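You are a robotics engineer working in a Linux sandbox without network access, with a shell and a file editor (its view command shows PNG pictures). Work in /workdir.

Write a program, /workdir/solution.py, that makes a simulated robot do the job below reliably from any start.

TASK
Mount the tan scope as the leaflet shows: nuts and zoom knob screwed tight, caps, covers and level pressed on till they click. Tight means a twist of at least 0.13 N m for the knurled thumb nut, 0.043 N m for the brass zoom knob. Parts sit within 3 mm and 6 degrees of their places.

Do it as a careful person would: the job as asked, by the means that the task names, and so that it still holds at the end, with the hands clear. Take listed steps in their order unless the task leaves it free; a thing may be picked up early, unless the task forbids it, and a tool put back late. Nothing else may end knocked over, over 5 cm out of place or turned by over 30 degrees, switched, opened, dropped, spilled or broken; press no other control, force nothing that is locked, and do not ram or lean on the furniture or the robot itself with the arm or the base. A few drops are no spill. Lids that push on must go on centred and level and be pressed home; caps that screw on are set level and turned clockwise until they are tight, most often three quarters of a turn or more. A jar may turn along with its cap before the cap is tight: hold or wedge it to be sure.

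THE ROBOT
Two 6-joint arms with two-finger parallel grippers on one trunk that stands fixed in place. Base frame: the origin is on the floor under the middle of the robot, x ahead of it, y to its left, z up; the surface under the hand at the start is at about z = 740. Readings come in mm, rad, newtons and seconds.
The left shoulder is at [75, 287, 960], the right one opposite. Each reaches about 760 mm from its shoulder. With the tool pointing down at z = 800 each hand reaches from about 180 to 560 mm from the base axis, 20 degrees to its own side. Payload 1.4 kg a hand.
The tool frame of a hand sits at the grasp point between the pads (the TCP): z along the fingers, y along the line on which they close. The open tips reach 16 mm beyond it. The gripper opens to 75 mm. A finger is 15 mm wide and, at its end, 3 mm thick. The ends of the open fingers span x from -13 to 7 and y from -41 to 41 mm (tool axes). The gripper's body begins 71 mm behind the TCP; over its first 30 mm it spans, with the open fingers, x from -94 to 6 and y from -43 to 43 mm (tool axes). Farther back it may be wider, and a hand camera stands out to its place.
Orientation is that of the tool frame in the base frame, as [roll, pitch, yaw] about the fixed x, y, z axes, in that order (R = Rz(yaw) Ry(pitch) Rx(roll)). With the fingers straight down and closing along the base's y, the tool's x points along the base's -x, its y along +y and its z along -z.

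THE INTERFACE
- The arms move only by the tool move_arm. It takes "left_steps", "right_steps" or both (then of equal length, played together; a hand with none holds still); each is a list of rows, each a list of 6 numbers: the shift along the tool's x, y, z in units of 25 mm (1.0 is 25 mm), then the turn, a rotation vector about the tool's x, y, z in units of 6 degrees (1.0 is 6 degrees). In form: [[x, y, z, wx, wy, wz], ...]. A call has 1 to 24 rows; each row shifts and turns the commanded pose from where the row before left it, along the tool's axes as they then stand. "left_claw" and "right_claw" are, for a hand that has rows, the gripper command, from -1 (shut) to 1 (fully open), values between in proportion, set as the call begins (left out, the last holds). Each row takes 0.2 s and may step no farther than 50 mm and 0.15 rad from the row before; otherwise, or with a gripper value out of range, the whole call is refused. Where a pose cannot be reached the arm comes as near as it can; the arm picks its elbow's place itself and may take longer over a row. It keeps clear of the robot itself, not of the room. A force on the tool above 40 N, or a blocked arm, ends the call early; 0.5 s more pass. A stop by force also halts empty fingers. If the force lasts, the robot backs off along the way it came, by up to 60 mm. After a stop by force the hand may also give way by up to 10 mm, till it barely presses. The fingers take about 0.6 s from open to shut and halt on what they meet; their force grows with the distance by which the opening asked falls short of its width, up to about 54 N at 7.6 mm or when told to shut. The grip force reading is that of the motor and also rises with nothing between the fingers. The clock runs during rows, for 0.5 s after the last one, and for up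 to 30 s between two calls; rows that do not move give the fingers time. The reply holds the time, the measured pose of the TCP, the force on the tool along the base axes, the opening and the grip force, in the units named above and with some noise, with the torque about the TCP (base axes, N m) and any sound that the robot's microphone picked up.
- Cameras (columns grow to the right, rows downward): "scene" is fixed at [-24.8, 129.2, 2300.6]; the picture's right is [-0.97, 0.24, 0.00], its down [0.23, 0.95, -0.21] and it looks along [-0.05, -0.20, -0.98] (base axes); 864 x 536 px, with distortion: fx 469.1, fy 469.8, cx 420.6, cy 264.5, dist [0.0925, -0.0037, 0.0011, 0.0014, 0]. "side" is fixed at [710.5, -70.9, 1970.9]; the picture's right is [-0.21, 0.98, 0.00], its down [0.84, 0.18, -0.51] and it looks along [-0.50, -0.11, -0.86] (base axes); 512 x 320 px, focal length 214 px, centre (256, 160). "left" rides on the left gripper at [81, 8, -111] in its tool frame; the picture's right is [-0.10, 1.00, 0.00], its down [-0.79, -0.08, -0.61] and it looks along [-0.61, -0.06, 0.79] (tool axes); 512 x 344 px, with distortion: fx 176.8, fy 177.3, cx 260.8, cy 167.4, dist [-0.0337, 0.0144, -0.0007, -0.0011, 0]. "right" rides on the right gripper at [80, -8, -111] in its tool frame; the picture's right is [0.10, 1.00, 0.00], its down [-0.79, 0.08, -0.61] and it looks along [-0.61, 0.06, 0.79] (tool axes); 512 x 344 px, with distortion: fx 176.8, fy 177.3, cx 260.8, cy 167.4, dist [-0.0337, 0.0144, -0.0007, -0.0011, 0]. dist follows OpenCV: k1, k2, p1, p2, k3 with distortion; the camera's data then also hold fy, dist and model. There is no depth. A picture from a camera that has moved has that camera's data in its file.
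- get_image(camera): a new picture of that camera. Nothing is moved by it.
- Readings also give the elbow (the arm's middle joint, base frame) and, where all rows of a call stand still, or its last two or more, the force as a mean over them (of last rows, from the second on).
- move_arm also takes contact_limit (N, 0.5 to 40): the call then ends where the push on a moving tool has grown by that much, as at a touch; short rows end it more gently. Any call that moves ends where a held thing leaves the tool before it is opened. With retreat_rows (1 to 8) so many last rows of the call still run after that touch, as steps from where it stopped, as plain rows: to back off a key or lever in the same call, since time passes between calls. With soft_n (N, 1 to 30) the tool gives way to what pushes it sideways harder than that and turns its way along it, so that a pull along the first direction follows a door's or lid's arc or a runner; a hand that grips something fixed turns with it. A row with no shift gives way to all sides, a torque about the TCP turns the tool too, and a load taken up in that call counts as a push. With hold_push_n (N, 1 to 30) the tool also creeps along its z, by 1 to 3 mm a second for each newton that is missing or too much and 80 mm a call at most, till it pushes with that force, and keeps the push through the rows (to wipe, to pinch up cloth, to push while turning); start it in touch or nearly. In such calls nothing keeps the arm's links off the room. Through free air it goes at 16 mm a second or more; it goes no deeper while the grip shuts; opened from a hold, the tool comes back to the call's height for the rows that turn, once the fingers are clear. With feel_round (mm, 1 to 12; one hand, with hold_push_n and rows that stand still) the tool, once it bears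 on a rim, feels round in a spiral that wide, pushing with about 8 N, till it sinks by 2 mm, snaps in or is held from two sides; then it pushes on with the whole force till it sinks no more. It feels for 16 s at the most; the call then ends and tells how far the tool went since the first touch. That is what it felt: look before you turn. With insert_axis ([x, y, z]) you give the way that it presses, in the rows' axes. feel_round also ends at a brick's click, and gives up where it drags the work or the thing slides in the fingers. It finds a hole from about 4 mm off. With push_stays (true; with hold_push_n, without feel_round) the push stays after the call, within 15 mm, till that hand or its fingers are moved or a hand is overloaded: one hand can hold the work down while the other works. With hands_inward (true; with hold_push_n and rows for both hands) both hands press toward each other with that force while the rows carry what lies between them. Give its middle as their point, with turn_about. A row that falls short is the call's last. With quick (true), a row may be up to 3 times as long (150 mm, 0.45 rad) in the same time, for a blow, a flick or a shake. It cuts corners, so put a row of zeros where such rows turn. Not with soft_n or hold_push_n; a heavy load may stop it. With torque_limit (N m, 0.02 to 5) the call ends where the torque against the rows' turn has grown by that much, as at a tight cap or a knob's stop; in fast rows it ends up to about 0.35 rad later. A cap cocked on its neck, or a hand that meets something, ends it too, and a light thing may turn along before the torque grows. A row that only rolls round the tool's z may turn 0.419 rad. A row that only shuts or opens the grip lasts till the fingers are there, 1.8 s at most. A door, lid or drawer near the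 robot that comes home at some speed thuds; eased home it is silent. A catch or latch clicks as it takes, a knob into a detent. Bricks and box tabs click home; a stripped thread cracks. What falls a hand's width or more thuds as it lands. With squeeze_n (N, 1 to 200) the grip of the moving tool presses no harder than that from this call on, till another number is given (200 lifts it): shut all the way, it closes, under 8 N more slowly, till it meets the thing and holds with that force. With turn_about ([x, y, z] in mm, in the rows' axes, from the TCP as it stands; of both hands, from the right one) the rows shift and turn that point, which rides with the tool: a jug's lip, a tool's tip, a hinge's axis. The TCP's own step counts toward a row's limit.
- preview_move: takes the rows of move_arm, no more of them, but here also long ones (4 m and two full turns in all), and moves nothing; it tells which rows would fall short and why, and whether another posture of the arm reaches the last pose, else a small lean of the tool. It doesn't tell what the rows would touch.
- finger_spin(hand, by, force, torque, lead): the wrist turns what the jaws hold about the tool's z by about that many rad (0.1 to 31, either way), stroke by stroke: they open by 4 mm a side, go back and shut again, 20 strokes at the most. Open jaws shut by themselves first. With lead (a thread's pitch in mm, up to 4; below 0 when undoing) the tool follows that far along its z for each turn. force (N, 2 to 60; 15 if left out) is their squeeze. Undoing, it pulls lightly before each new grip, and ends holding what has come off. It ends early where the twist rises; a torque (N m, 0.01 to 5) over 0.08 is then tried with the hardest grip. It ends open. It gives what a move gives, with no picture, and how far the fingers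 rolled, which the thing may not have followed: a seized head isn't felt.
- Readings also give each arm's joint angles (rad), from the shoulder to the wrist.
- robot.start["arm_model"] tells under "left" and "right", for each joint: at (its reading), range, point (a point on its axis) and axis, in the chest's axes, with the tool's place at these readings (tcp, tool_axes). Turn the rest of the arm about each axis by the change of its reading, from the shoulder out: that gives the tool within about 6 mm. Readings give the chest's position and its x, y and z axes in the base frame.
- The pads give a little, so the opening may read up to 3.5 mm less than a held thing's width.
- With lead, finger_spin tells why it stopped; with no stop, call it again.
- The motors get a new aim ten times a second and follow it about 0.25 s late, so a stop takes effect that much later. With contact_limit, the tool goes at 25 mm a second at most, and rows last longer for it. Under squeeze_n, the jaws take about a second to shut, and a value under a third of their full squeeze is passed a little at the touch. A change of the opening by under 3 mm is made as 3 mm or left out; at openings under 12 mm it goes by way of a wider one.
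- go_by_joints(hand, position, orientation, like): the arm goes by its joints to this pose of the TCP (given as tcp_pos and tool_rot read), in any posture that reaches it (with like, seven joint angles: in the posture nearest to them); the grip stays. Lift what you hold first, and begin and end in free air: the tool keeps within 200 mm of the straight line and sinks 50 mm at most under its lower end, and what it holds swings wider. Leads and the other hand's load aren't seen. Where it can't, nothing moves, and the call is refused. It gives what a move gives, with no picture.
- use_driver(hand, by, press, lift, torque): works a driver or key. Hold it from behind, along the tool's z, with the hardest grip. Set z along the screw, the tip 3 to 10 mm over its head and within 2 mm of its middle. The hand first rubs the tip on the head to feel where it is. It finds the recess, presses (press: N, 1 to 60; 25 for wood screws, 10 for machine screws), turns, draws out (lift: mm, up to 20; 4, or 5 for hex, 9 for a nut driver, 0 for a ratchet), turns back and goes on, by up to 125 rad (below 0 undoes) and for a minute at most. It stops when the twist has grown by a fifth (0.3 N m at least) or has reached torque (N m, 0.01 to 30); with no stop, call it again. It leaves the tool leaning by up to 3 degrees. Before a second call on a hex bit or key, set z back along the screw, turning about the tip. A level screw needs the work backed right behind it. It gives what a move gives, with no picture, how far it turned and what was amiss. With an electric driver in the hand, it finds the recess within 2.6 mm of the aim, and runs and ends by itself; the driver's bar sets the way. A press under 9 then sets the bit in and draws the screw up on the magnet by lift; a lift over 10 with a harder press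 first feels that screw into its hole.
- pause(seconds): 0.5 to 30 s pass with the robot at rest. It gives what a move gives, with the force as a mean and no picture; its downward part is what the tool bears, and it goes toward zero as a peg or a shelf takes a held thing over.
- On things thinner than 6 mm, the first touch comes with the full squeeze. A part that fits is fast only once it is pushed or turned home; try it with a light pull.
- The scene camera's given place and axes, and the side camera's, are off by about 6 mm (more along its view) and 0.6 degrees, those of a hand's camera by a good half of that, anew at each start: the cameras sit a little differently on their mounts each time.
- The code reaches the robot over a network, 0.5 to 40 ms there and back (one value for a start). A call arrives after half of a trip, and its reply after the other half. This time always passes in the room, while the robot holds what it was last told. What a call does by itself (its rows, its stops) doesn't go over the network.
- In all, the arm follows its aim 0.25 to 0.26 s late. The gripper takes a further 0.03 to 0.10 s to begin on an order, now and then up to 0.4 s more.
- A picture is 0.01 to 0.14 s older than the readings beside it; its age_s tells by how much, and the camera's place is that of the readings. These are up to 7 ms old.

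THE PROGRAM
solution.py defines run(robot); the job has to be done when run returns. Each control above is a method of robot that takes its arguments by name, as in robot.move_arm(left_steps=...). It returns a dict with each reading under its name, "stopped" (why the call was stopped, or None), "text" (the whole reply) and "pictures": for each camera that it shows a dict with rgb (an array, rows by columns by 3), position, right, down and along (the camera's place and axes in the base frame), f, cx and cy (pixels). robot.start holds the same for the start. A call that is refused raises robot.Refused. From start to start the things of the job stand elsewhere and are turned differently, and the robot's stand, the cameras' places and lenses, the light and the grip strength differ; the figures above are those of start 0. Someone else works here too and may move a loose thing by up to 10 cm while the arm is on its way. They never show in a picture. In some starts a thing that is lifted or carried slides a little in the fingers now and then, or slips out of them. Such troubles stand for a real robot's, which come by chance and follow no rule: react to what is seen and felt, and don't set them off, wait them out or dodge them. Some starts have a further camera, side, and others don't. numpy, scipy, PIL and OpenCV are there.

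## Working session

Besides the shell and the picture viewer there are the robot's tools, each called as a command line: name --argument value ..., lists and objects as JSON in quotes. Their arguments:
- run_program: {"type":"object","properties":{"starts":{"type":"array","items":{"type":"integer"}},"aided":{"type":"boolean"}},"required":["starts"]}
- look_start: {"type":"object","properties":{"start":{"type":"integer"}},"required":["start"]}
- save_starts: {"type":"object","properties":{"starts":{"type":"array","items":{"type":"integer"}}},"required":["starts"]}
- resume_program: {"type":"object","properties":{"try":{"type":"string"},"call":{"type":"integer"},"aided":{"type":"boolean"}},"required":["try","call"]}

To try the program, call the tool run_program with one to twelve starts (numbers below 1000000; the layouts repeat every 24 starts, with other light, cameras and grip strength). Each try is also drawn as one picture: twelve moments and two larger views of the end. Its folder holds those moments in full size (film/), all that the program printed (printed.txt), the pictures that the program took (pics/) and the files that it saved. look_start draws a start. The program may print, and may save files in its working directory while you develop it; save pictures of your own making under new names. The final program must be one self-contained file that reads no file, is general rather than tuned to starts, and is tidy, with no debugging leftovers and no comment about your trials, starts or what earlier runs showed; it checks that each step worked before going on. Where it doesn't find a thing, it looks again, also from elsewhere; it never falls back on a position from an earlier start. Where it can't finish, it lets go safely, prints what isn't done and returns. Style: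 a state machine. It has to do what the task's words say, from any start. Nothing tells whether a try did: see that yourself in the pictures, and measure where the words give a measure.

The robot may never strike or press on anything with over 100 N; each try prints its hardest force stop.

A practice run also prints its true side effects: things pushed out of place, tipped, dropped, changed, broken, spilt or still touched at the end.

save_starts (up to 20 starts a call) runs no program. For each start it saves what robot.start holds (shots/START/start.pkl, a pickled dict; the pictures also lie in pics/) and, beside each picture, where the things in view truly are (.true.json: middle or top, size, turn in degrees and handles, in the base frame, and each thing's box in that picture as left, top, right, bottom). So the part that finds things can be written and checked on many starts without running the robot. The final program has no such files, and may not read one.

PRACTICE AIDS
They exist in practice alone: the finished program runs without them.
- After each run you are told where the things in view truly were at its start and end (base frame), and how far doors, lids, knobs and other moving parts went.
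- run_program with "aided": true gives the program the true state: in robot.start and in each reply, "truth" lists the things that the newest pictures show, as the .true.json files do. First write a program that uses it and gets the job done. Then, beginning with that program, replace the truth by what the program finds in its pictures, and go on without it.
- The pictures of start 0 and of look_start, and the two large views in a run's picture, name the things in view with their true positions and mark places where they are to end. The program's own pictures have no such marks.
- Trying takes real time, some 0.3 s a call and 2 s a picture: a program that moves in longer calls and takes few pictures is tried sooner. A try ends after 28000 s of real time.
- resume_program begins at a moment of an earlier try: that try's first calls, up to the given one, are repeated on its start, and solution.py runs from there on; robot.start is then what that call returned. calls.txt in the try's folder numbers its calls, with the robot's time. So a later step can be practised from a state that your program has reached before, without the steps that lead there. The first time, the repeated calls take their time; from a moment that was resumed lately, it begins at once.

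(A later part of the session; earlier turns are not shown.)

View /tmp/a.png

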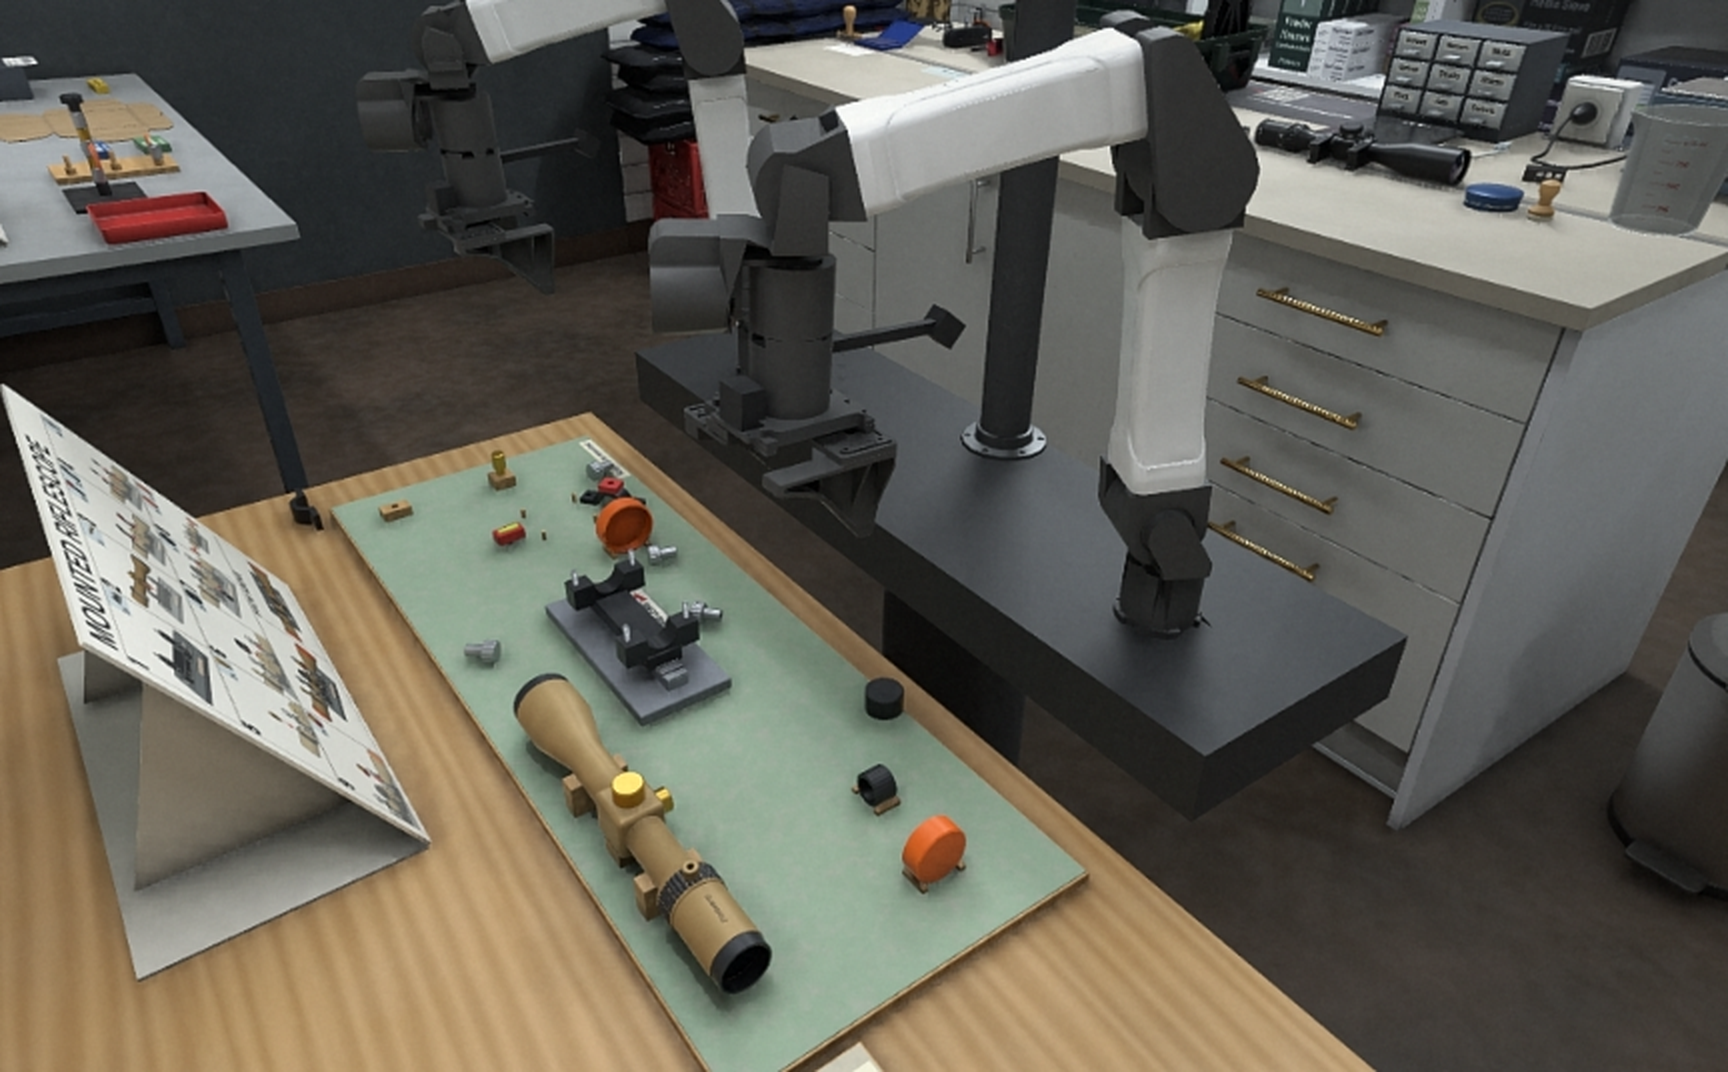

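View /tmp/b.png

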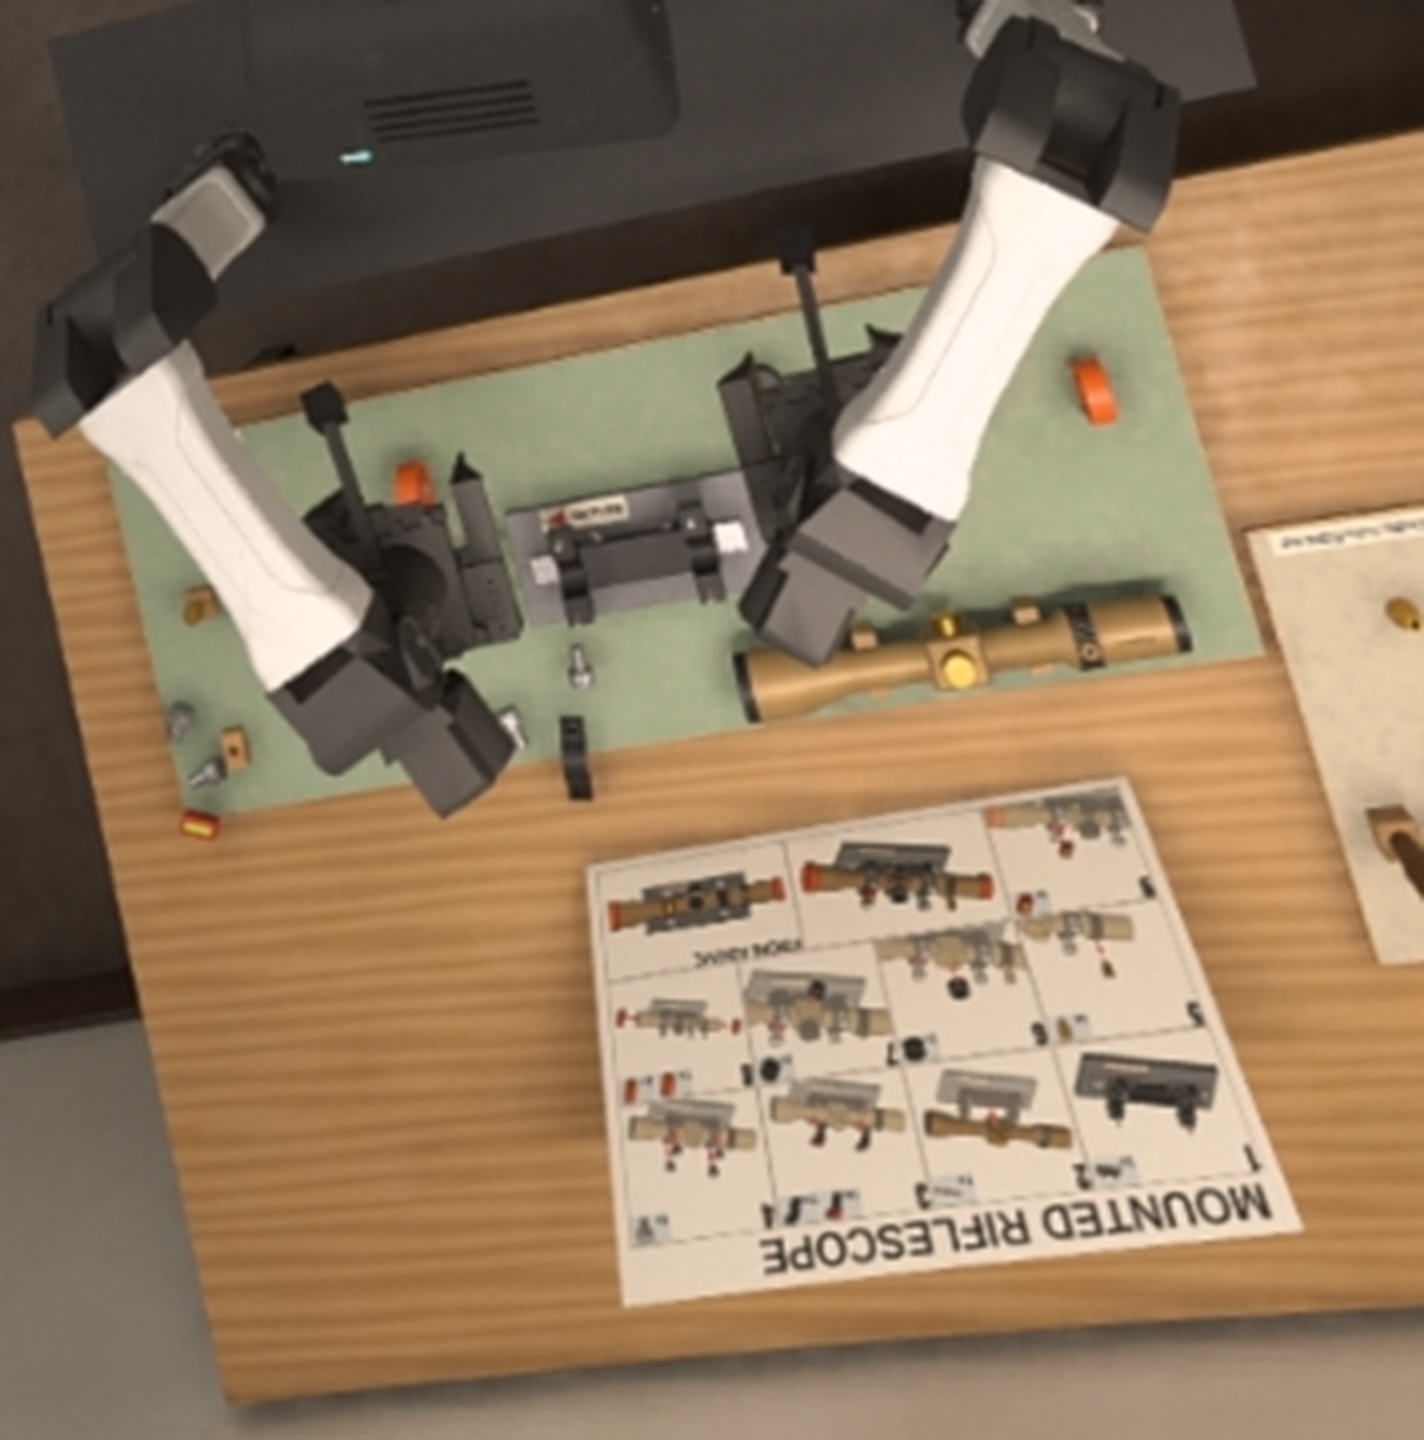

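```bash
cd /workdir; mkdir -p dev; cat > dev/lib0.py <<'E'
import numpy as np, pickle, time, os
from scipy.spatial.transform import Rotation as Rot
np.set_printoptions(precision=2, suppress=True, linewidth=170)
DOWN=np.diag([-1.,1,-1])
def rv(v): return Rot.from_rotvec(v).as_matrix()
def rx(d): return rv([np.radians(d),0,0])
def ry(d): return rv([0,np.radians(d),0])
def rz(d): return rv([0,0,np.radians(d)])
def logR(R): return Rot.from_matrix(R).as_rotvec()
class Arm:
    def __init__(s,robot,side):
        s.r=robot; s.side=side; s.take(robot.start); s.cp,s.cR=s.p.copy(),s.R.copy()
    def take(s,d):
        s.d=d; k=s.side
        s.p=np.array(d[k+'_tcp_pos'],float); s.R=Rot.from_euler('xyz',d[k+'_tool_rot']).as_matrix()
        s.q=np.array(d[k+'_joint angles']); s.f=np.array(d[k+'_contact_force']); s.w=d[k+'_gripper_width']
    def rows(s,p,R,step=25,ang=0.12):
        w=logR(s.cR.T@R); n=int(max(1,np.ceil(np.linalg.norm(p-s.cp)/step),np.ceil(np.linalg.norm(w)/ang)))
        out=[]; d=(p-s.cp)/n; Rk=s.cR
        for i in range(n):
            out.append(list(Rk.T@d/25)+list(np.degrees(w/n)/6)); Rk=Rk@rv(w/n)
        return out
    def go(s,p,R=None,claw=None,step=25,ang=0.12,**kw):
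        p=np.array(p,float); R=s.cR if R is None else R
        rows=s.rows(p,R,step,ang)
        for i in range(0,len(rows),24):
            a={s.side+'_steps':rows[i:i+24]}
            if claw is not None: a[s.side+'_claw']=claw
            d=s.r.move_arm(**a,**kw); s.take(d)
            if d['stopped']: print('STOP',d['stopped']); break
        s.cp,s.cR=p,R
        return d
    def rep(s,tag=''):
        print(tag,s.side,'t',s.d['time_s'],'cmd',s.cp,'err',s.p-s.cp,np.degrees(logR(s.R@s.cR.T)),'f',s.f,'q',s.q,'w',s.w)
E
cat > dev/e1.py <<'E'
def run(robot):
    print(os.getcwd(), os.listdir('.'), os.path.exists('/workdir/dev'), os.cpu_count())
    print([m for m in dir(robot) if not m.startswith('_')])
    L=Arm(robot,'left'); Rr=Arm(robot,'right')
    d=L.go([300,280,980]); L.rep()
    print(d['text']); print(list(d), list(d['pictures']))
    for i in range(3):
        L.go(L.cp); L.rep('zero')
    for i in range(4):
        L.go(L.cp+[0,1,0]); L.rep('y+1')
    for i in range(4):
        L.go(L.cp+[0,0,1]); L.rep('z+1')
    for i in range(4):
        L.go(L.cp+[-1,0,0]); L.rep('x-1')
    A=Rr
    for y in (-170,-70,30,100):
        A.go([560,y,900],ry(-35)@DOWN); A.rep()
        d=robot.get_image(camera='right')
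    print(d['text'],list(d))
    for y in (100,30,-70,-170):
        A.go([620,y,960],ry(-45)@DOWN); A.rep()
        d=robot.get_image(camera='right')
    d=robot.preview_move(right_steps=[[0,0,-8,0,0,0],[0,0,30,0,0,0]])
    print(d['text'],list(d))
E
cat dev/lib0.py dev/e1.py > solution.py
```

```text
(no output)
```

run_program --starts '[0]' --aided true

```text
start 0: the program ran to its end; ended at 24 s after 33 calls; force stops 0; side effects: none; picture: runs/004_start0/film.png
truly, at the start (base frame, mm): tan scope middle [540.0, 135.0, 789.0], turned -90.0 degrees; plain ring strap middle [587.0, -173.0, 758.0], turned -99.0 degrees; ring strap with red seat middle [443.0, -225.0, 765.0], turned -87.0 degrees; knurled thumb nut middle [502.0, -493.0, 762.0], turned 58.0 degrees; knurled thumb nut middle [512.0, -150.0, 762.0], turned 86.0 degrees; knurled thumb nut middle [546.0, -479.0, 762.0], turned 15.0 degrees; knurled thumb nut middle [551.0, -215.0, 762.0], turned 106.0 degrees; red spirit level middle [583.0, -493.0, 761.0], turned 158.0 degrees; brass zoom knob middle [410.0, -450.0, 776.0], turned -90.0 degrees; large turret cap middle [326.0, 47.0, 762.0], turned -36.0 degrees; small turret cap middle [360.0, 201.0, 766.0], turned -90.0 degrees; big lens cover middle [356.0, -244.0, 781.0], turned 0.0 degrees; small lens cover middle [371.0, 284.0, 775.0], turned 0.0 degrees; scope mount jig middle [430.0, -80.0, 789.0], turned -90.0 degrees; green work board middle [430.0, -80.0, 761.0], turned -90.0 degrees
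truly, at the end (base frame, mm): tan scope middle [540.0, 135.0, 789.0], turned -90.0 degrees; plain ring strap middle [587.0, -173.0, 758.0], turned -99.0 degrees; ring strap with red seat middle [443.0, -225.0, 765.0], turned -87.0 degrees; knurled thumb nut middle [502.0, -493.0, 762.0], turned 58.0 degrees; knurled thumb nut middle [512.0, -150.0, 762.0], turned 86.0 degrees; knurled thumb nut middle [546.0, -479.0, 762.0], turned 15.0 degrees; knurled thumb nut middle [551.0, -215.0, 762.0], turned 106.0 degrees; red spirit level middle [583.0, -493.0, 761.0], turned 158.0 degrees; brass zoom knob middle [410.0, -450.0, 776.0], turned -90.0 degrees; large turret cap middle [326.0, 47.0, 762.0], turned -36.0 degrees; small turret cap middle [360.0, 201.0, 766.0], turned -90.0 degrees; big lens cover middle [356.0, -244.0, 781.0], turned 0.0 degrees; small lens cover middle [371.0, 284.0, 775.0], turned 0.0 degrees; scope mount jig middle [430.0, -80.0, 789.0], turned -90.0 degrees; green work board middle [430.0, -80.0, 761.0], turned -90.0 degrees; scope leaflet middle [761.0, 24.0, 873.0], turned -88.0 degrees
 0.9 -0.3] [ 0.34 -0.    0.11] f [-0.7  0.  -1. ] q [0.05 0.05 0.   1.77 1.32 1.57 0.05] w 75.0
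z+1 left t 8.6 cmd [300. 284. 982.] err [0.  0.5 0.1] [ 0.34 -0.06 -0.  ] f [-1.7 -0.2  0.8] q [0.06 0.05 0.   1.77 1.33 1.57 0.05] w 75.0
z+1 left t 9.3 cmd [300. 284. 983.] err [0.2 0.7 0. ] [ 0.34 -0.06 -0.  ] f [-1.5 -0.3 -1. ] q [0.05 0.05 0.   1.76 1.33 1.57 0.05] w 75.0
z+1 left t 10.0 cmd [300. 284. 984.] err [ 0.1  0.5 -0.1] [ 0.34 -0.06 -0.  ] f [-0.9 -0.7 -0.8] q [0.05 0.05 0.   1.76 1.33 1.57 0.05] w 75.0
x-1 left t 10.7 cmd [299. 284. 984.] err [0.7 0.7 0. ] [ 0.34 -0.    0.11] f [-0.1  0.3 -0.9] q [0.05 0.05 0.   1.76 1.33 1.57 0.05] w 75.0
x-1 left t 11.4 cmd [298. 284. 984.] err [0.9 1.1 0.3] [ 0.34 -0.06  0.11] f [ 2.9 -1.1  1.1] q [0.05 0.04 0.   1.76 1.33 1.57 0.05] w 75.0
x-1 left t 12.2 cmd [297. 284. 984.] err [ 0.6  1.  -0.1] [ 0.34 -0.    0.11] f [ 1.6 -0.3  1.5] q [0.05 0.04 0.   1.77 1.33 1.57 0.05] w 75.0
x-1 left t 12.9 cmd [296. 284. 984.] err [0.6 1.1 0.2] [ 0.34 -0.    0.11] f [ 1.9 -0.1  0.9] q [0.05 0.04 0.   1.77 1.33 1.57 0.05] w 75.0
 right t 16.0 cmd [ 560. -170.  900.] err [-1.  -0.1  0.1] [ 0.08  0.22 -0.04] f [-2.9 -0.4  0.1] q [0.29 0.61 0.   1.41 0.53 1.73 0.24] w 75.0
 right t 17.3 cmd [560. -70. 900.] err [-0.6  0.5  0. ] [-0.02  0.11  0.19] f [-6.2 -3.3 -1. ] q [0.48 0.79 0.   1.11 0.69 1.84 0.4 ] w 75.0
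 right t 18.6 cmd [560.  30. 900.] err [ 1.3 -5.4  2.9] [ 0.63 -0.81  0.13] f [-2.7 -2.1  1.1] q [0.63 1.2  0.   0.33 1.09 1.92 0.54] w 75.0
 right t 19.4 cmd [560. 100. 900.] err [ -5.3 -77.3  -8. ] [-0.65  1.08  0.28] f [ 1.3  0.6 -1.4] q [0.64 1.23 0.   0.29 1.13 1.92 0.54] w 75.0
taken ['stopped', 'text', 'taken', 'truth', 'pictures']
 right t 20.1 cmd [620. 100. 960.] err [-59.2 -75.3 -57.1] [0.38 9.08 0.23] f [-3.6 -3.1  1. ] q [0.64 1.19 0.   0.34 1.08 1.92 0.54] w 75.0
 right t 21.2 cmd [620.  30. 960.] err [-61.9 -77.5 -62.6] [-0.59 10.22 -0.09] f [ 6.5  4.6 -0.2] q [0.53 0.85 0.   1.01 0.74 1.87 0.44] w 75.0
 right t 22.6 cmd [620. -70. 960.] err [-58.5 -76.2 -57.8] [-0.03  9.13  0.01] f [ 3.3  1.3 -0.4] q [0.34 0.63 0.   1.37 0.54 1.76 0.28] w 75.0
 right t 23.9 cmd [ 620. -170.  960.] err [-60.8 -76.  -59.3] [-0.07  9.48 -0.04] f [ 2.1  0.8 -0.1] q [0.12 0.54 0.   1.53 0.46 1.64 0.1 ] w 75.0
right hand would fall short: row 2 (row 2: the arm is stretched; short by 314.0 mm and 0.0 rad; no clear posture reaches the last pose from here) ['stopped', 'text', 'right hand would fall short', 'truth', 'pictures']
```

```bash
cd /workdir; ls runs/004_start0 runs/004_start0/pics | head -50; head -c 3500 runs/004_start0/printed.txt; head -5 runs/004_start0/calls.txt
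```

```text
runs/004_start0:
calls.txt
film
film.png
pics
printed.txt
solution.py

runs/004_start0/pics:
000_left.json
000_left.png
000_right.json
000_right.png
000_scene.json
000_scene.png
000_side.json
000_side.png
021_right.json
021_right.png
023_right.json
023_right.png
025_right.json
025_right.png
027_right.json
027_right.png
029_right.json
029_right.png
032_right.json
032_right.png
034_right.json
034_right.png
036_right.json
036_right.png
/workdir/runs/004_start0 ['.link', 'solution.py', 'printed.txt', 'pics'] True 2
['Refused', 'start']
 left t 2.1 cmd [300. 280. 980.] err [-1.6  0.4  0.9] [ 0.34 -0.    0.17] f [-2.1  0.5 -1. ] q [0.07 0.04 0.   1.78 1.32 1.57 0.07] w 75.0
time_s: 2.1
left_tcp_pos: [298.4, 280.4, 980.9]
left_tool_rot: [-3.142, -0.003, 3.141]
left_contact_force: [-2.1, 0.5, -1.0]
left_torque: [0.02, 0.02, 0.08]
left_gripper_width: 75.0
left_gripper_force: 0.1
left_joint angles: [0.07, 0.045, 0.0, 1.777, 1.325, 1.571, 0.068]
left_elbow: [92.2, 298.0, 1224.0]
right_tcp_pos: [279.2, -183.6, 1027.9]
right_tool_rot: [3.136, 0.0, -3.14]
right_contact_force: [-0.5, -0.6, 0.0]
right_torque: [0.04, 0.01, 0.0]
right_gripper_width: 75.0
right_gripper_force: 0.0
right_joint angles: [0.414, 0.072, 0.0, 1.56, 1.506, 1.566, 0.412]
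right_elbow: [96.1, -283.8, 1222.9]
left joints allow a turn about the tool's z of: [2.269, -2.094]
chest position: [-0.2, 0.1, 959.9]
chest axes: [[1.0, 0.0, 0.0], [0.0, 1.0, 0.0], [0.0, 0.0, 1.0]]
['stopped', 'text', 'time_s', 'left_tcp_pos', 'left_tool_rot', 'left_contact_force', 'left_torque', 'left_gripper_width', 'left_gripper_force', 'left_joint angles', 'left_elbow', 'right_tcp_pos', 'right_tool_rot', 'right_contact_force', 'right_torque', 'right_gripper_width', 'right_gripper_force', 'right_joint angles', 'right_elbow', "left joints allow a turn about the tool's z of", 'chest position', 'chest axes', 'truth', 'pictures'] []
zero left t 2.9 cmd [300. 280. 980.] err [-1.2  0.5  0.4] [0.34 0.11 0.17] f [-1.  -0.4 -1. ] q [0.07 0.05 0.   1.78 1.32 1.57 0.07] w 75.0
zero left t 3.6 cmd [300. 280. 980.] err [-1.2  0.5  0.4] [0.34 0.11 0.17] f [-1.8  0.6 -0.7] q [0.07 0.05 0.   1.78 1.32 1.57 0.07] w 75.0
zero left t 4.3 cmd [300. 280. 980.] err [-1.2  0.5  0.4] [0.34 0.11 0.17] f [-0.9 -0.1  0.2] q [0.07 0.05 0.   1.78 1.32 1.57 0.07] w 75.0
y+1 left t 5.0 cmd [300. 281. 980.] err [-0.8  0.5  0.8] [0.34 0.11 0.11] f [-2.  -0.4 -0.7] q [0.07 0.05 0.   1.77 1.32 1.57 0.07] w 75.0
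y+1 left t 5.7 cmd [300. 282. 980.] err [-1.2  0.3  0.6] [ 0.34 -0.    0.11] f [ 1.5 -0.8  0.5] q [0.06 0.05 0.   1.77 1.32 1.57 0.06] w 75.0
y+1 left t 6.4 cmd [300. 283. 980.] err [-0.7  0.3  0.8] [ 0.34 -0.    0.11] f [-1.9  0.  -1.1] q [0.06 0.05 0.   1.77 1.32 1.57 0.06] w 75.0
y+1 left t 7.2 cmd [300. 284. 980.] err [-0.6  1.2  0.7] [ 0.34 -0.    0.11] f [-0.6 -0.4 -0.1] q [0.05 0.05 0.   1.77 1.32 1.57 0.05] w 75.0
z+1 left t 7.9 cmd [300. 284. 981.] err [-0.4  0.9 -0.3] [ 0.34 -0.    0.11] f [-0.7  0.  -1. ] q [0.05 0.05 0.   1.77 1.32 1.57 0.05] w 75.0
z+1 left t 8.6 cmd [300. 284. 982.] err [0.  0.5 0.1] [ 0.34 -0.06 -0.  ] f [-1.7 -0.2  0.8] q [0.06 0.05 0.   1.77 1.33 1.57 0.05] w 75.0
z+1 left t 9.3 cmd [300. 284. 983.] err [0.2 0.7 0. ] [ 0.34 -0.06 -0.  ] f [-1.5 -0.3 -1. ] q [0.05 0.05 0.   1.76 1.33 1.57 0.05] w 75.0
z+1 left t 10.0 cmd [300. 284. 984.] err [ 0.1  0.5 -0.1] [ 0.34 -0.06 -0.  ] f [-0.9 -0.7 -0.8] q [0.05 0.05 0.   1.76 1.33 1.57 0.05] w 75.0
x-1 left t 10.7 cmd [299. 284. 984.] err [0.7 0.7 0. ] [ 0.34 -0.    0.11] f [-0.1  0.3 -0.9] q [0.05 0.05 0.   1.76 1.33 1.57 0.05] w 75.0
x-1 left t 11.4 cmd [298. 284. 984.] err [0.9 1.1 0.3] [ 0.34 -0.06  0.11] f [ 2.9 -1.1  1.1] q [0.05 0.04 0.   1.76 1.33 1.57 0.05] w 75.0
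x-1 left t 12.2 cmd [297. 284. 984.] err [ 0.6  1.  -0.1] [ 0.34 -0.    0.11] f [ 1.6 -0.3  1.5] q [0.05 0.04 0.   1.77 1.33 1.57 0.05] w 75.0
x-1 left t 12.9 cmd [296. 284. 984.] err [0.6 1.1 0.2] [ 0.34 -0.    0.11] f [1 2.1 s move_arm
2 2.9 s move_arm
3 3.6 s move_arm
4 4.3 s move_arm
5 5.0 s move_arm
```

```bash
cd /workdir; cat > dev/mont.py <<'E'
import sys
from PIL import Image, ImageDraw
def mont(files,out,cols=2,scale=1.5,crop=None):
    ims=[Image.open(f).convert('RGB') for f in files]
    if crop: ims=[i.crop(crop) for i in ims]
    w,h=int(ims[0].width*scale),int(ims[0].height*scale)
    M=Image.new('RGB',(w*cols,h*((len(ims)+cols-1)//cols)))
    for k,i in enumerate(ims):
        i=i.resize((w,h),Image.LANCZOS); ImageDraw.Draw(i).text((3,3),files[k].split('/')[-1],fill=(255,255,0))
        M.paste(i,(k%cols*w,k//cols*h))
    M.save(out)
if __name__=='__main__':
    a=sys.argv[1:]; crop=None
    cols,scale=int(a[0]),float(a[1]); a=a[2:]
    if a[0].startswith('c='): crop=tuple(map(int,a[0][2:].split(','))); a=a[1:]
    mont(a,'/tmp/m.png',cols,scale,crop)
E
python3 dev/mont.py 2 1.5 runs/004_start0/pics/0{21,25,29,34}_right.png
```

```text
(no output)
```

View /tmp/m.png

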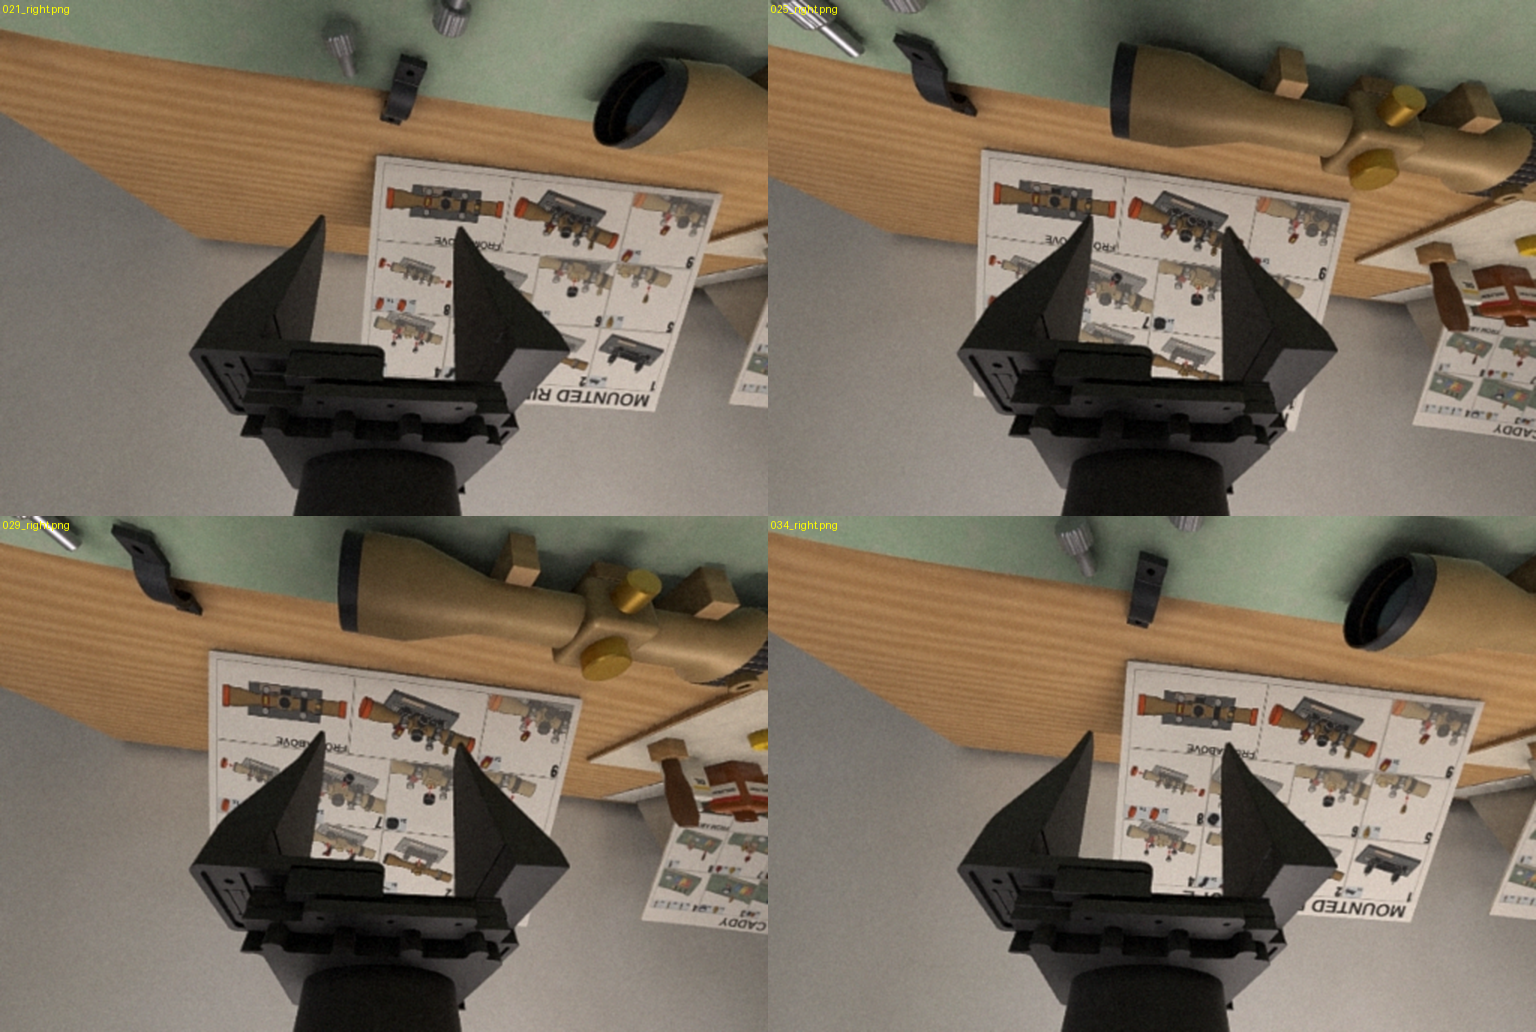

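```bash
cd /workdir; cat > /tmp/k.py <<'E'
import pickle,numpy as np
exec(open('dev/lib0.py').read())
for s in (0,1,5):
  d=pickle.load(open(f'shots/{s}/start.pkl','rb'))
  for side in ('left','right'):
    m=d['arm_model'][side]
    at=np.array(m['at']); P=np.array(m['point']); A=np.array(m['axis'])
    def fk(q,pts):
        out=[]
        T=np.eye(4)
        for i in range(7):
            if i==2: out.append(None); continue
            out.append((T[:3,:3]@P[i]+T[:3,3],T[:3,:3]@A[i]))
            R=rv(A[i]/np.linalg.norm(A[i])*(q[i]-at[i])); M=np.eye(4); M[:3,:3]=R; M[:3,3]=P[i]-R@P[i]; T=T@M
        return out,T[:3,:3]@m['tcp']+T[:3,3],T[:3,:3]@np.array(m['tool_axes']).T
    o,t,R=fk([0,0,0,np.pi/2,np.pi/2,np.pi/2,0],None)
    print(s,side); 
    for x in o: print('  ',x)
    print(t,R.ravel())
    for c in ('left','right'):
        pc=d['pictures'][c]; p=np.array(d[c+'_tcp_pos']); R=Rot.from_euler('xyz',d[c+'_tool_rot']).as_matrix()
        if c==side: print('cam',R.T@(pc['position']-p),np.round(R.T@np.array([pc['right'],pc['down'],pc['along']]).T,4).T.tolist(),pc['f'],pc['fy'],pc['cx'],pc['cy'],pc['dist'].tolist())
E
python3 /tmp/k.py; which gcc cc g++ clang; python3 -c "
import cv2,scipy,numpy,PIL;print(cv2.__version__,scipy.__version__,numpy.__version__,PIL.__version__)"; python3 -c "import matplotlib"; python3 -c "import numba"; df -h /workdir /tmp
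```

```text
0 left
   (array([ 60. , 300. , -40.9]), array([ 0.,  0., -1.]))
   (array([ 80.01, 299.97,   0.  ]), array([0., 1., 0.]))
   None
   (array([ 79.99, 300.02, 264.02]), array([ 0.,  1., -0.]))
   (array([324.96, 299.97, 324.04]), array([ 0.,  1., -0.]))
   (array([364.47, 299.94, 250.  ]), array([ 1., -0., -0.]))
   (array([325.02, 299.97, 214.74]), array([ 0., -0.,  1.]))
[281.05 299.99  83.7 ] [-1.  0. -0.  0.  1.  0.  0.  0. -1.]
cam [  80.27    7.49 -112.  ] [[-0.0988, 0.9952, 0.0009], [-0.7876, -0.0777, -0.6112], [-0.6081, -0.0612, 0.7914]] 176.8 177.3 260.8 167.4 [-0.0337, 0.0144, -0.0007, -0.0011, 0.0]
0 right
   (array([  60. , -300. ,  -40.9]), array([0., 0., 1.]))
   (array([  80.01, -299.95,    0.  ]), array([-0.,  1.,  0.]))
   None
   (array([  80.  , -300.  ,  263.97]), array([-0.,  1.,  0.]))
   (array([ 325.05, -299.97,  324.03]), array([-0.,  1.,  0.]))
   (array([ 364.49, -300.02,  250.02]), array([-1., -0.,  0.]))
   (array([ 325.03, -300.03,  214.73]), array([-0., -0., -1.]))
[ 280.95 -300.05   83.65] [-1. -0. -0. -0.  1. -0.  0. -0. -1.]
cam [  80.72   -9.06 -110.15] [[0.0958, 0.9955, 0.001], [-0.7874, 0.0764, -0.6117], [-0.609, 0.0578, 0.791]] 176.8 177.3 260.8 167.4 [-0.0337, 0.0144, -0.0007, -0.0011, 0.0]
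1 left
   (array([ 60. , 300. , -40.9]), array([ 0.,  0., -1.]))
   (array([ 79.99, 299.99,   0.  ]), array([0., 1., 0.]))
   None
   (array([ 80.04, 299.98, 264.04]), array([0., 1., 0.]))
   (array([325.  , 299.98, 324.03]), array([0., 1., 0.]))
   (array([364.51, 300.  , 249.99]), array([ 1., -0., -0.]))
   (array([324.99, 299.99, 214.73]), array([-0., -0.,  1.]))
[280.94 300.    83.71] [-1.  0.  0.  0.  1.  0. -0.  0. -1.]
cam [  80.56    8.19 -111.69] [[-0.0965, 0.9954, 0.0001], [-0.7875, -0.0762, -0.6116], [-0.6089, -0.0593, 0.7911]] 176.8 177.3 260.8 167.4 [-0.0337, 0.0144, -0.0007, -0.0011, 0.0]
1 right
   (array([  60. , -300. ,  -40.9]), array([0., 0., 1.]))
   (array([  79.99, -299.95,    0.  ]), array([0., 1., 0.]))
   None
   (array([  80.03, -299.97,  264.01]), array([0., 1., 0.]))
   (array([ 324.96, -300.  ,  323.97]), array([0., 1., 0.]))
   (array([ 364.47, -299.99,  250.  ]), array([-1.,  0.,  0.]))
   (array([ 325.01, -299.99,  214.67]), array([-0.,  0., -1.]))
[ 280.95 -299.97   83.75] [-1. -0. -0. -0.  1.  0.  0.  0. -1.]
cam [  80.18   -7.46 -110.53] [[0.0988, 0.9951, -0.0014], [-0.7882, 0.0774, -0.6105], [-0.6073, 0.0613, 0.7921]] 176.8 177.3 260.8 167.4 [-0.0337, 0.0144, -0.0007, -0.0011, 0.0]
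5 left
   (array([ 60. , 300. , -40.9]), array([ 0.,  0., -1.]))
   (array([ 79.95, 300.  ,   0.  ]), array([0., 1., 0.]))
   None
   (array([ 80.01, 299.95, 264.02]), array([0., 1., 0.]))
   (array([324.95, 299.95, 323.99]), array([0., 1., 0.]))
   (array([364.55, 299.96, 250.03]), array([ 1., -0.,  0.]))
   (array([324.96, 299.98, 214.69]), array([-0.,  0.,  1.]))
[281.   299.91  83.71] [-1.  0.  0.  0.  1. -0. -0. -0. -1.]
cam [  80.72    8.37 -111.95] [[-0.0987, 0.9951, -0.0025], [-0.7872, -0.0796, -0.6114], [-0.6086, -0.0584, 0.7913]] 176.8 177.3 260.8 167.4 [-0.0337, 0.0144, -0.0007, -0.0011, 0.0]
5 right
   (array([  60. , -300. ,  -40.9]), array([0., 0., 1.]))
   (array([  80.04, -299.99,    0.  ]), array([-0.,  1.,  0.]))
   None
   (array([  79.98, -299.96,  264.04]), array([-0.,  1., -0.]))
   (array([ 325.06, -299.98,  324.05]), array([-0.,  1.,  0.]))
   (array([ 364.54, -300.03,  250.  ]), array([-1., -0., -0.]))
   (array([ 325.  , -299.98,  214.75]), array([ 0.,  0., -1.]))
[ 281.05 -299.98   83.7 ] [-1. -0.  0. -0.  1.  0. -0.  0. -1.]
cam [  79.55   -7.2  -110.38] [[0.0984, 0.9952, -0.0014], [-0.7868, 0.0769, -0.6124], [-0.6092, 0.0615, 0.7906]] 176.8 177.3 260.8 167.4 [-0.0337, 0.0144, -0.0007, -0.0011, 0.0]
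4.12.0 1.16.1 2.3.5 12.3.0
Filesystem      Size  Used Avail Use% Mounted on
/dev/vda        252G  1.5G   80G   2% /
/dev/vda        252G  1.5G   80G   2% /which: no gcc in (/usr/local/sbin:/usr/local/bin:/usr/sbin:/usr/bin:/sbin:/bin)
which: no cc in (/usr/local/sbin:/usr/local/bin:/usr/sbin:/usr/bin:/sbin:/bin)
which: no g++ in (/usr/local/sbin:/usr/local/bin:/usr/sbin:/usr/bin:/sbin:/bin)
which: no clang in (/usr/local/sbin:/usr/local/bin:/usr/sbin:/usr/bin:/sbin:/bin)
Traceback (most recent call last):
  File "<string>", line 1, in <module>
    import matplotlib
ModuleNotFoundError: No module named 'matplotlib'
Traceback (most recent call last):
  File "<string>", line 1, in <module>
    import numba
ModuleNotFoundError: No module named 'numba'
```

```bash
cd /workdir; cat > dev/lib0.py <<'E'
import numpy as np, pickle, time, os
from scipy.spatial.transform import Rotation as Rot
np.set_printoptions(precision=2, suppress=True, linewidth=170)
DOWN=np.diag([-1.,1,-1])
def rv(v): return Rot.from_rotvec(v).as_matrix()
def rx(d): return rv([np.radians(d),0,0])
def ry(d): return rv([0,np.radians(d),0])
def rz(d): return rv([0,0,np.radians(d)])
def logR(R): return Rot.from_matrix(R).as_rotvec()
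def ori(yaw=0,pitch=0,roll=0):
    "pitch>0: fingers lean forward"
    return rz(yaw)@ry(-pitch)@rx(roll)@DOWN
LO=np.array([-2.58,-1.53,0.3,-1.53,0.035,-2.05]); HI=np.array([3.01,2.05,3.05,1.53,3.1,2.05])
def fk(side,q):
    s=1 if side=='right' else -1
    Y=lambda a: rv([0,a,0])
    R1=rv([0,0,s*q[0]]); ph=q[1]+q[2]+q[3]-np.pi
    W=np.array([60,-300*s,960])+R1@(np.array([20,0,0])+Y(q[1])@[0,0,264]+Y(q[1]+q[2]-np.pi/2)@[245,0,60]+Y(ph)@[0,0,-74])
    R=R1@Y(ph)@rv([-s*(q[4]-np.pi/2),0,0])@rv([0,0,-s*q[5]])@DOWN
    return W+R@[44,0,166.3],R
def ik(side,p,R):
    s=1 if side=='right' else -1
    W=p-R@[44,0,166.3]-[60,-300*s,960]
    a=np.arctan2(W[1],W[0])
    ph,b,c=Rot.from_matrix(rv([0,0,-a])@R@DOWN).as_euler('YXZ')
    u=np.hypot(W[0],W[1])-20+74*np.sin(ph); v=W[2]+74*np.cos(ph)
    l1,l2=264,np.hypot(245,60); D=np.hypot(u,v)
    ce=(D*D-l1*l1-l2*l2)/(2*l1*l2)
    if abs(ce)>1: return None
    e=np.arccos(ce); q2=np.arctan2(u,v)-np.arctan2(l2*np.sin(e),l1+l2*np.cos(e))
    q4=e+np.arctan2(60,245)
    return np.array([s*a,q2,q4,ph+np.pi-q2-q4,np.pi/2-s*b,-s*c])
def margin(side,p,R):
    q=ik(side,np.array(p,float),R)
    return -9 if q is None else min((q-LO).min(),(HI-q).min())
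LOG=[]
class Arm:
    def __init__(s,robot,side):
        s.r=robot; s.side=side; s.take(robot.start); s.cp,s.cR=s.p.copy(),s.R.copy()
    def take(s,d):
        s.d=d; k=s.side
        s.p=np.array(d[k+'_tcp_pos'],float); s.R=Rot.from_euler('xyz',d[k+'_tool_rot']).as_matrix()
        s.q=np.delete(d[k+'_joint angles'],2); s.f=np.array(d[k+'_contact_force']); s.w=d[k+'_gripper_width']
    def rows(s,p,R,step=25,ang=0.12):
        w=logR(s.cR.T@R); n=int(max(1,np.ceil(np.linalg.norm(p-s.cp)/step),np.ceil(np.linalg.norm(w)/ang)))
        out=[]; d=(p-s.cp)/n; Rk=s.cR
        for i in range(n):
            out.append(list(Rk.T@d/25)+list(np.degrees(w/n)/6)); Rk=Rk@rv(w/n)
        return out
    def go(s,p,R=None,claw=None,step=25,ang=0.12,**kw):
        p=np.array(p,float); R=s.cR if R is None else R
        rows=s.rows(p,R,step,ang)
        for i in range(0,len(rows),24):
            a={s.side+'_steps':rows[i:i+24]}
            if claw is not None: a[s.side+'_claw']=claw
            d=s.r.move_arm(**a,**kw); s.take(d)
            if d['stopped']: print('STOP',d['stopped']); break
        s.cp,s.cR=p,R
        if d['stopped'] or np.linalg.norm(s.p-p)>8: s.cp,s.cR=s.p.copy(),s.R.copy()
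        return d
    def rep(s,tag=''):
        print(tag,s.side,'t',s.d['time_s'],'cmd',s.cp,'err',s.p-s.cp,np.degrees(logR(s.R@s.cR.T)),'f',s.f,'q',s.q,'w',s.w)
    def snap(s,tag=''):
        d=s.r.get_image(camera=s.side)
        LOG.append(dict(side=s.side,tag=tag,pic=d['pictures'][s.side],p=s.p,R=s.R,q=s.q,w=s.w,truth=d.get('truth')))
        return d
def dump(): pickle.dump(LOG,open('log.pkl','wb'))
E
cat > dev/e2.py <<'E'
def run(robot):
    L=Arm(robot,'left'); A=Arm(robot,'right')
    t0=time.time()
    def view(A,p,yaw,pitch,tag='',roll=0):
        R=ori(yaw,pitch,roll)
        m=margin(A.side,p,R)
        if m<0.02: print('unreach',tag,p,yaw,pitch,m); return
        A.go(p,R); A.go(p,R); A.snap(tag); print(len(LOG)-1,tag,p,yaw,pitch,'ikerr',np.abs(ik(A.side,A.p,A.R)-A.q).max(),A.p-p)
    L.go([300,350,980],DOWN); A.go([350,-250,980],DOWN)
    # leaflet: middle [696,-87,873]
    for y in (-200,-90,10):
        view(A,[640,y,900],0,50,'leaf')
    for y in (10,-90,-200):
        view(A,[700,y,980],0,60,'leaf')
    A.go([500,-250,950],ori(0,30))
    # jig at 380,-80
    view(A,[440,-80,860],0,0,'jig')
    view(A,[440,-80,860],0,20,'jig')
    view(A,[400,-80,870],0,45,'jig')
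    view(A,[400,-130,870],0,45,'jig')
    view(A,[380,-100,870],70,40,'jig')
    view(A,[380,-100,870],90,20,'jig')
    view(A,[400,-80,870],90,0,'jig')
    A.go([400,-250,900],DOWN)
    view(A,[340,-250,840],0,10,'parts')
    view(A,[340,-330,810],0,10,'parts')
    view(A,[330,-400,810],0,20,'parts')
    view(A,[400,-450,830],0,25,'parts')
    view(A,[500,-480,820],0,25,'parts')
    view(A,[500,-300,820],0,25,'parts')
    view(A,[520,-150,830],0,25,'parts')
    view(A,[490,-150,820],30,40,'parts')
    view(A,[300,-250,840],90,35,'parts')
    view(A,[300,-260,840],-90,35,'parts')
    A.go([300,-350,950],DOWN)
    view(L,[530,135,870],0,20,'scope')
    view(L,[530,220,860],0,35,'scope')
    view(L,[530,50,860],0,35,'scope')
    view(L,[500,135,870],0,50,'scope')
    view(L,[490,220,870],-90,35,'scope')
    view(L,[490,120,870],-90,0,'scope')
    view(L,[350,200,830],0,20,'caps')
    view(L,[350,280,830],0,20,'caps')
    view(L,[320,230,830],-90,35,'caps')
    view(L,[320,300,830],80,35,'caps')
    view(L,[380,-60,870],-70,40,'jig')
    print('real',time.time()-t0)
    dump()
E
cat dev/lib0.py dev/e2.py > solution.py
```

```text
(no output)
```

run_program --starts '[7]' --aided true

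```text
start 7: the program ran to its end; ended at 100 s after 99 calls; force stops 0; side effects: none; picture: runs/005_start7/film.png
truly, at the start (base frame, mm): tan scope middle [490.0, 135.0, 789.0], turned -90.0 degrees; plain ring strap middle [463.0, -164.0, 762.0], turned -17.0 degrees; ring strap with red seat middle [248.0, -319.0, 765.0], turned -126.0 degrees; knurled thumb nut middle [274.0, -410.0, 762.0], turned 83.0 degrees; knurled thumb nut middle [250.0, -186.0, 762.0], turned -2.0 degrees; knurled thumb nut middle [449.0, -501.0, 762.0], turned 4.0 degrees; knurled thumb nut middle [321.0, -479.0, 762.0], turned -25.0 degrees; red spirit level middle [525.0, -121.0, 761.0], turned 39.0 degrees; brass zoom knob middle [360.0, -450.0, 776.0], turned -90.0 degrees; large turret cap middle [269.0, 174.0, 762.0], turned 0.0 degrees; small turret cap middle [310.0, 201.0, 766.0], turned -90.0 degrees; big lens cover middle [306.0, -244.0, 781.0], turned 0.0 degrees; small lens cover middle [321.0, 284.0, 775.0], turned 0.0 degrees; scope mount jig middle [380.0, -80.0, 789.0], turned -90.0 degrees; green work board middle [380.0, -80.0, 761.0], turned -90.0 degrees; scope leaflet middle [696.0, -87.0, 873.0], turned -84.0 degrees
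truly, at the end (base frame, mm): tan scope middle [490.0, 135.0, 789.0], turned -90.0 degrees; plain ring strap middle [463.0, -164.0, 762.0], turned -17.0 degrees; ring strap with red seat middle [248.0, -319.0, 765.0], turned -126.0 degrees; knurled thumb nut middle [274.0, -410.0, 762.0], turned 83.0 degrees; knurled thumb nut middle [250.0, -186.0, 762.0], turned -2.0 degrees; knurled thumb nut middle [449.0, -501.0, 762.0], turned 4.0 degrees; knurled thumb nut middle [321.0, -479.0, 762.0], turned -25.0 degrees; red spirit level middle [525.0, -121.0, 761.0], turned 39.0 degrees; brass zoom knob middle [360.0, -450.0, 776.0], turned -90.0 degrees; large turret cap middle [269.0, 174.0, 762.0], turned 0.0 degrees; small turret cap middle [310.0, 201.0, 766.0], turned -90.0 degrees; big lens cover middle [306.0, -244.0, 781.0], turned 0.0 degrees; small lens cover middle [321.0, 284.0, 775.0], turned 0.0 degrees; scope mount jig middle [380.0, -80.0, 789.0], turned -90.0 degrees; green work board middle [380.0, -80.0, 761.0], turned -90.0 degrees; scope leaflet middle [696.0, -87.0, 873.0], turned -84.0 degrees
0 leaf [640, -200, 900] 0 50 ikerr 0.0018674229581047141 [-0.9 -0.4  0.5]
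1 leaf [640, -90, 900] 0 50 ikerr 0.0009431574753351324 [-0.7 -1.6  1.7]
unreach leaf [640, 10, 900] 0 50 -9
unreach leaf [700, 10, 980] 0 60 -9
2 leaf [700, -90, 980] 0 60 ikerr 0.0011437068333977063 [-0.1 -3.2 -0.5]
3 leaf [700, -200, 980] 0 60 ikerr 0.0022174026588712703 [-0.4 -2.8 -1.2]
4 jig [440, -80, 860] 0 0 ikerr 0.0010587405233171143 [-0.1 -3.7 -0.9]
5 jig [440, -80, 860] 0 20 ikerr 0.0017989456000432336 [ 0.  -2.4 -1.7]
6 jig [400, -80, 870] 0 45 ikerr 0.0019538570532423305 [-0.5 -1.  -2.2]
7 jig [400, -130, 870] 0 45 ikerr 0.002670729033065991 [-0.5 -2.5 -0.4]
8 jig [380, -100, 870] 70 40 ikerr 0.0014913936718434773 [-0.2 -0.6  0.1]
9 jig [380, -100, 870] 90 20 ikerr 0.0023578171426135164 [-0.5 -0.2 -1.3]
10 jig [400, -80, 870] 90 0 ikerr 0.001091666668593172 [ 0.2 -0.8  0.5]
11 parts [340, -250, 840] 0 10 ikerr 0.0010050790850285873 [ 0.7 -0.4 -1.6]
12 parts [340, -330, 810] 0 10 ikerr 0.0016599742106977455 [ 0.8 -1.   1.2]
13 parts [330, -400, 810] 0 20 ikerr 0.0019412181811753193 [ 0.3 -0.6  0.4]
14 parts [400, -450, 830] 0 25 ikerr 0.0013838538706960613 [ 0.3 -0.2  1.3]
15 parts [500, -480, 820] 0 25 ikerr 0.0027711832554180305 [-0.3 -1.4  0.3]
16 parts [500, -300, 820] 0 25 ikerr 0.000990192653458788 [-1.1 -0.8 -1.2]
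17 parts [520, -150, 830] 0 25 ikerr 0.001414906149419748 [-0.4 -2.8  0.8]
18 parts [490, -150, 820] 30 40 ikerr 0.0018293997074465551 [-0.2 -1.1 -1.4]
19 parts [300, -250, 840] 90 35 ikerr 0.0013381680328665713 [ 0.9 -0.5  0.1]
unreach parts [300, -260, 840] -90 35 0.011313451598669033
20 scope [530, 135, 870] 0 20 ikerr 0.0015073249085698626 [-1.6 -0.9  3.8]
21 scope [530, 220, 860] 0 35 ikerr 0.0016455216698754715 [-1.9 -2.   1.7]
22 scope [530, 50, 860] 0 35 ikerr 0.0013923802938735075 [0.2 2.1 0. ]
23 scope [500, 135, 870] 0 50 ikerr 0.0020326257008396187 [-0.5 -2.   0.1]
24 scope [490, 220, 870] -90 35 ikerr 0.0011003980837691607 [-1.  -0.9  1.5]
25 scope [490, 120, 870] -90 0 ikerr 0.004097788880431885 [-1.3 -0.9  0.2]
26 caps [350, 200, 830] 0 20 ikerr 0.0006395053406866857 [ 0.  -0.1 -0.1]
27 caps [350, 280, 830] 0 20 ikerr 0.0015707624787632962 [-0.6 -1.3  0.9]
28 caps [320, 230, 830] -90 35 ikerr 0.003092633158183422 [-0.7  0.  -0.2]
29 caps [320, 300, 830] 80 35 ikerr 0.001005203212317396 [-0.4 -1.2  0.9]
30 jig [380, -60, 870] -70 40 ikerr 0.001597113788828347 [ 1.4 -0.6  1.4]
real 134.20154070854187
```

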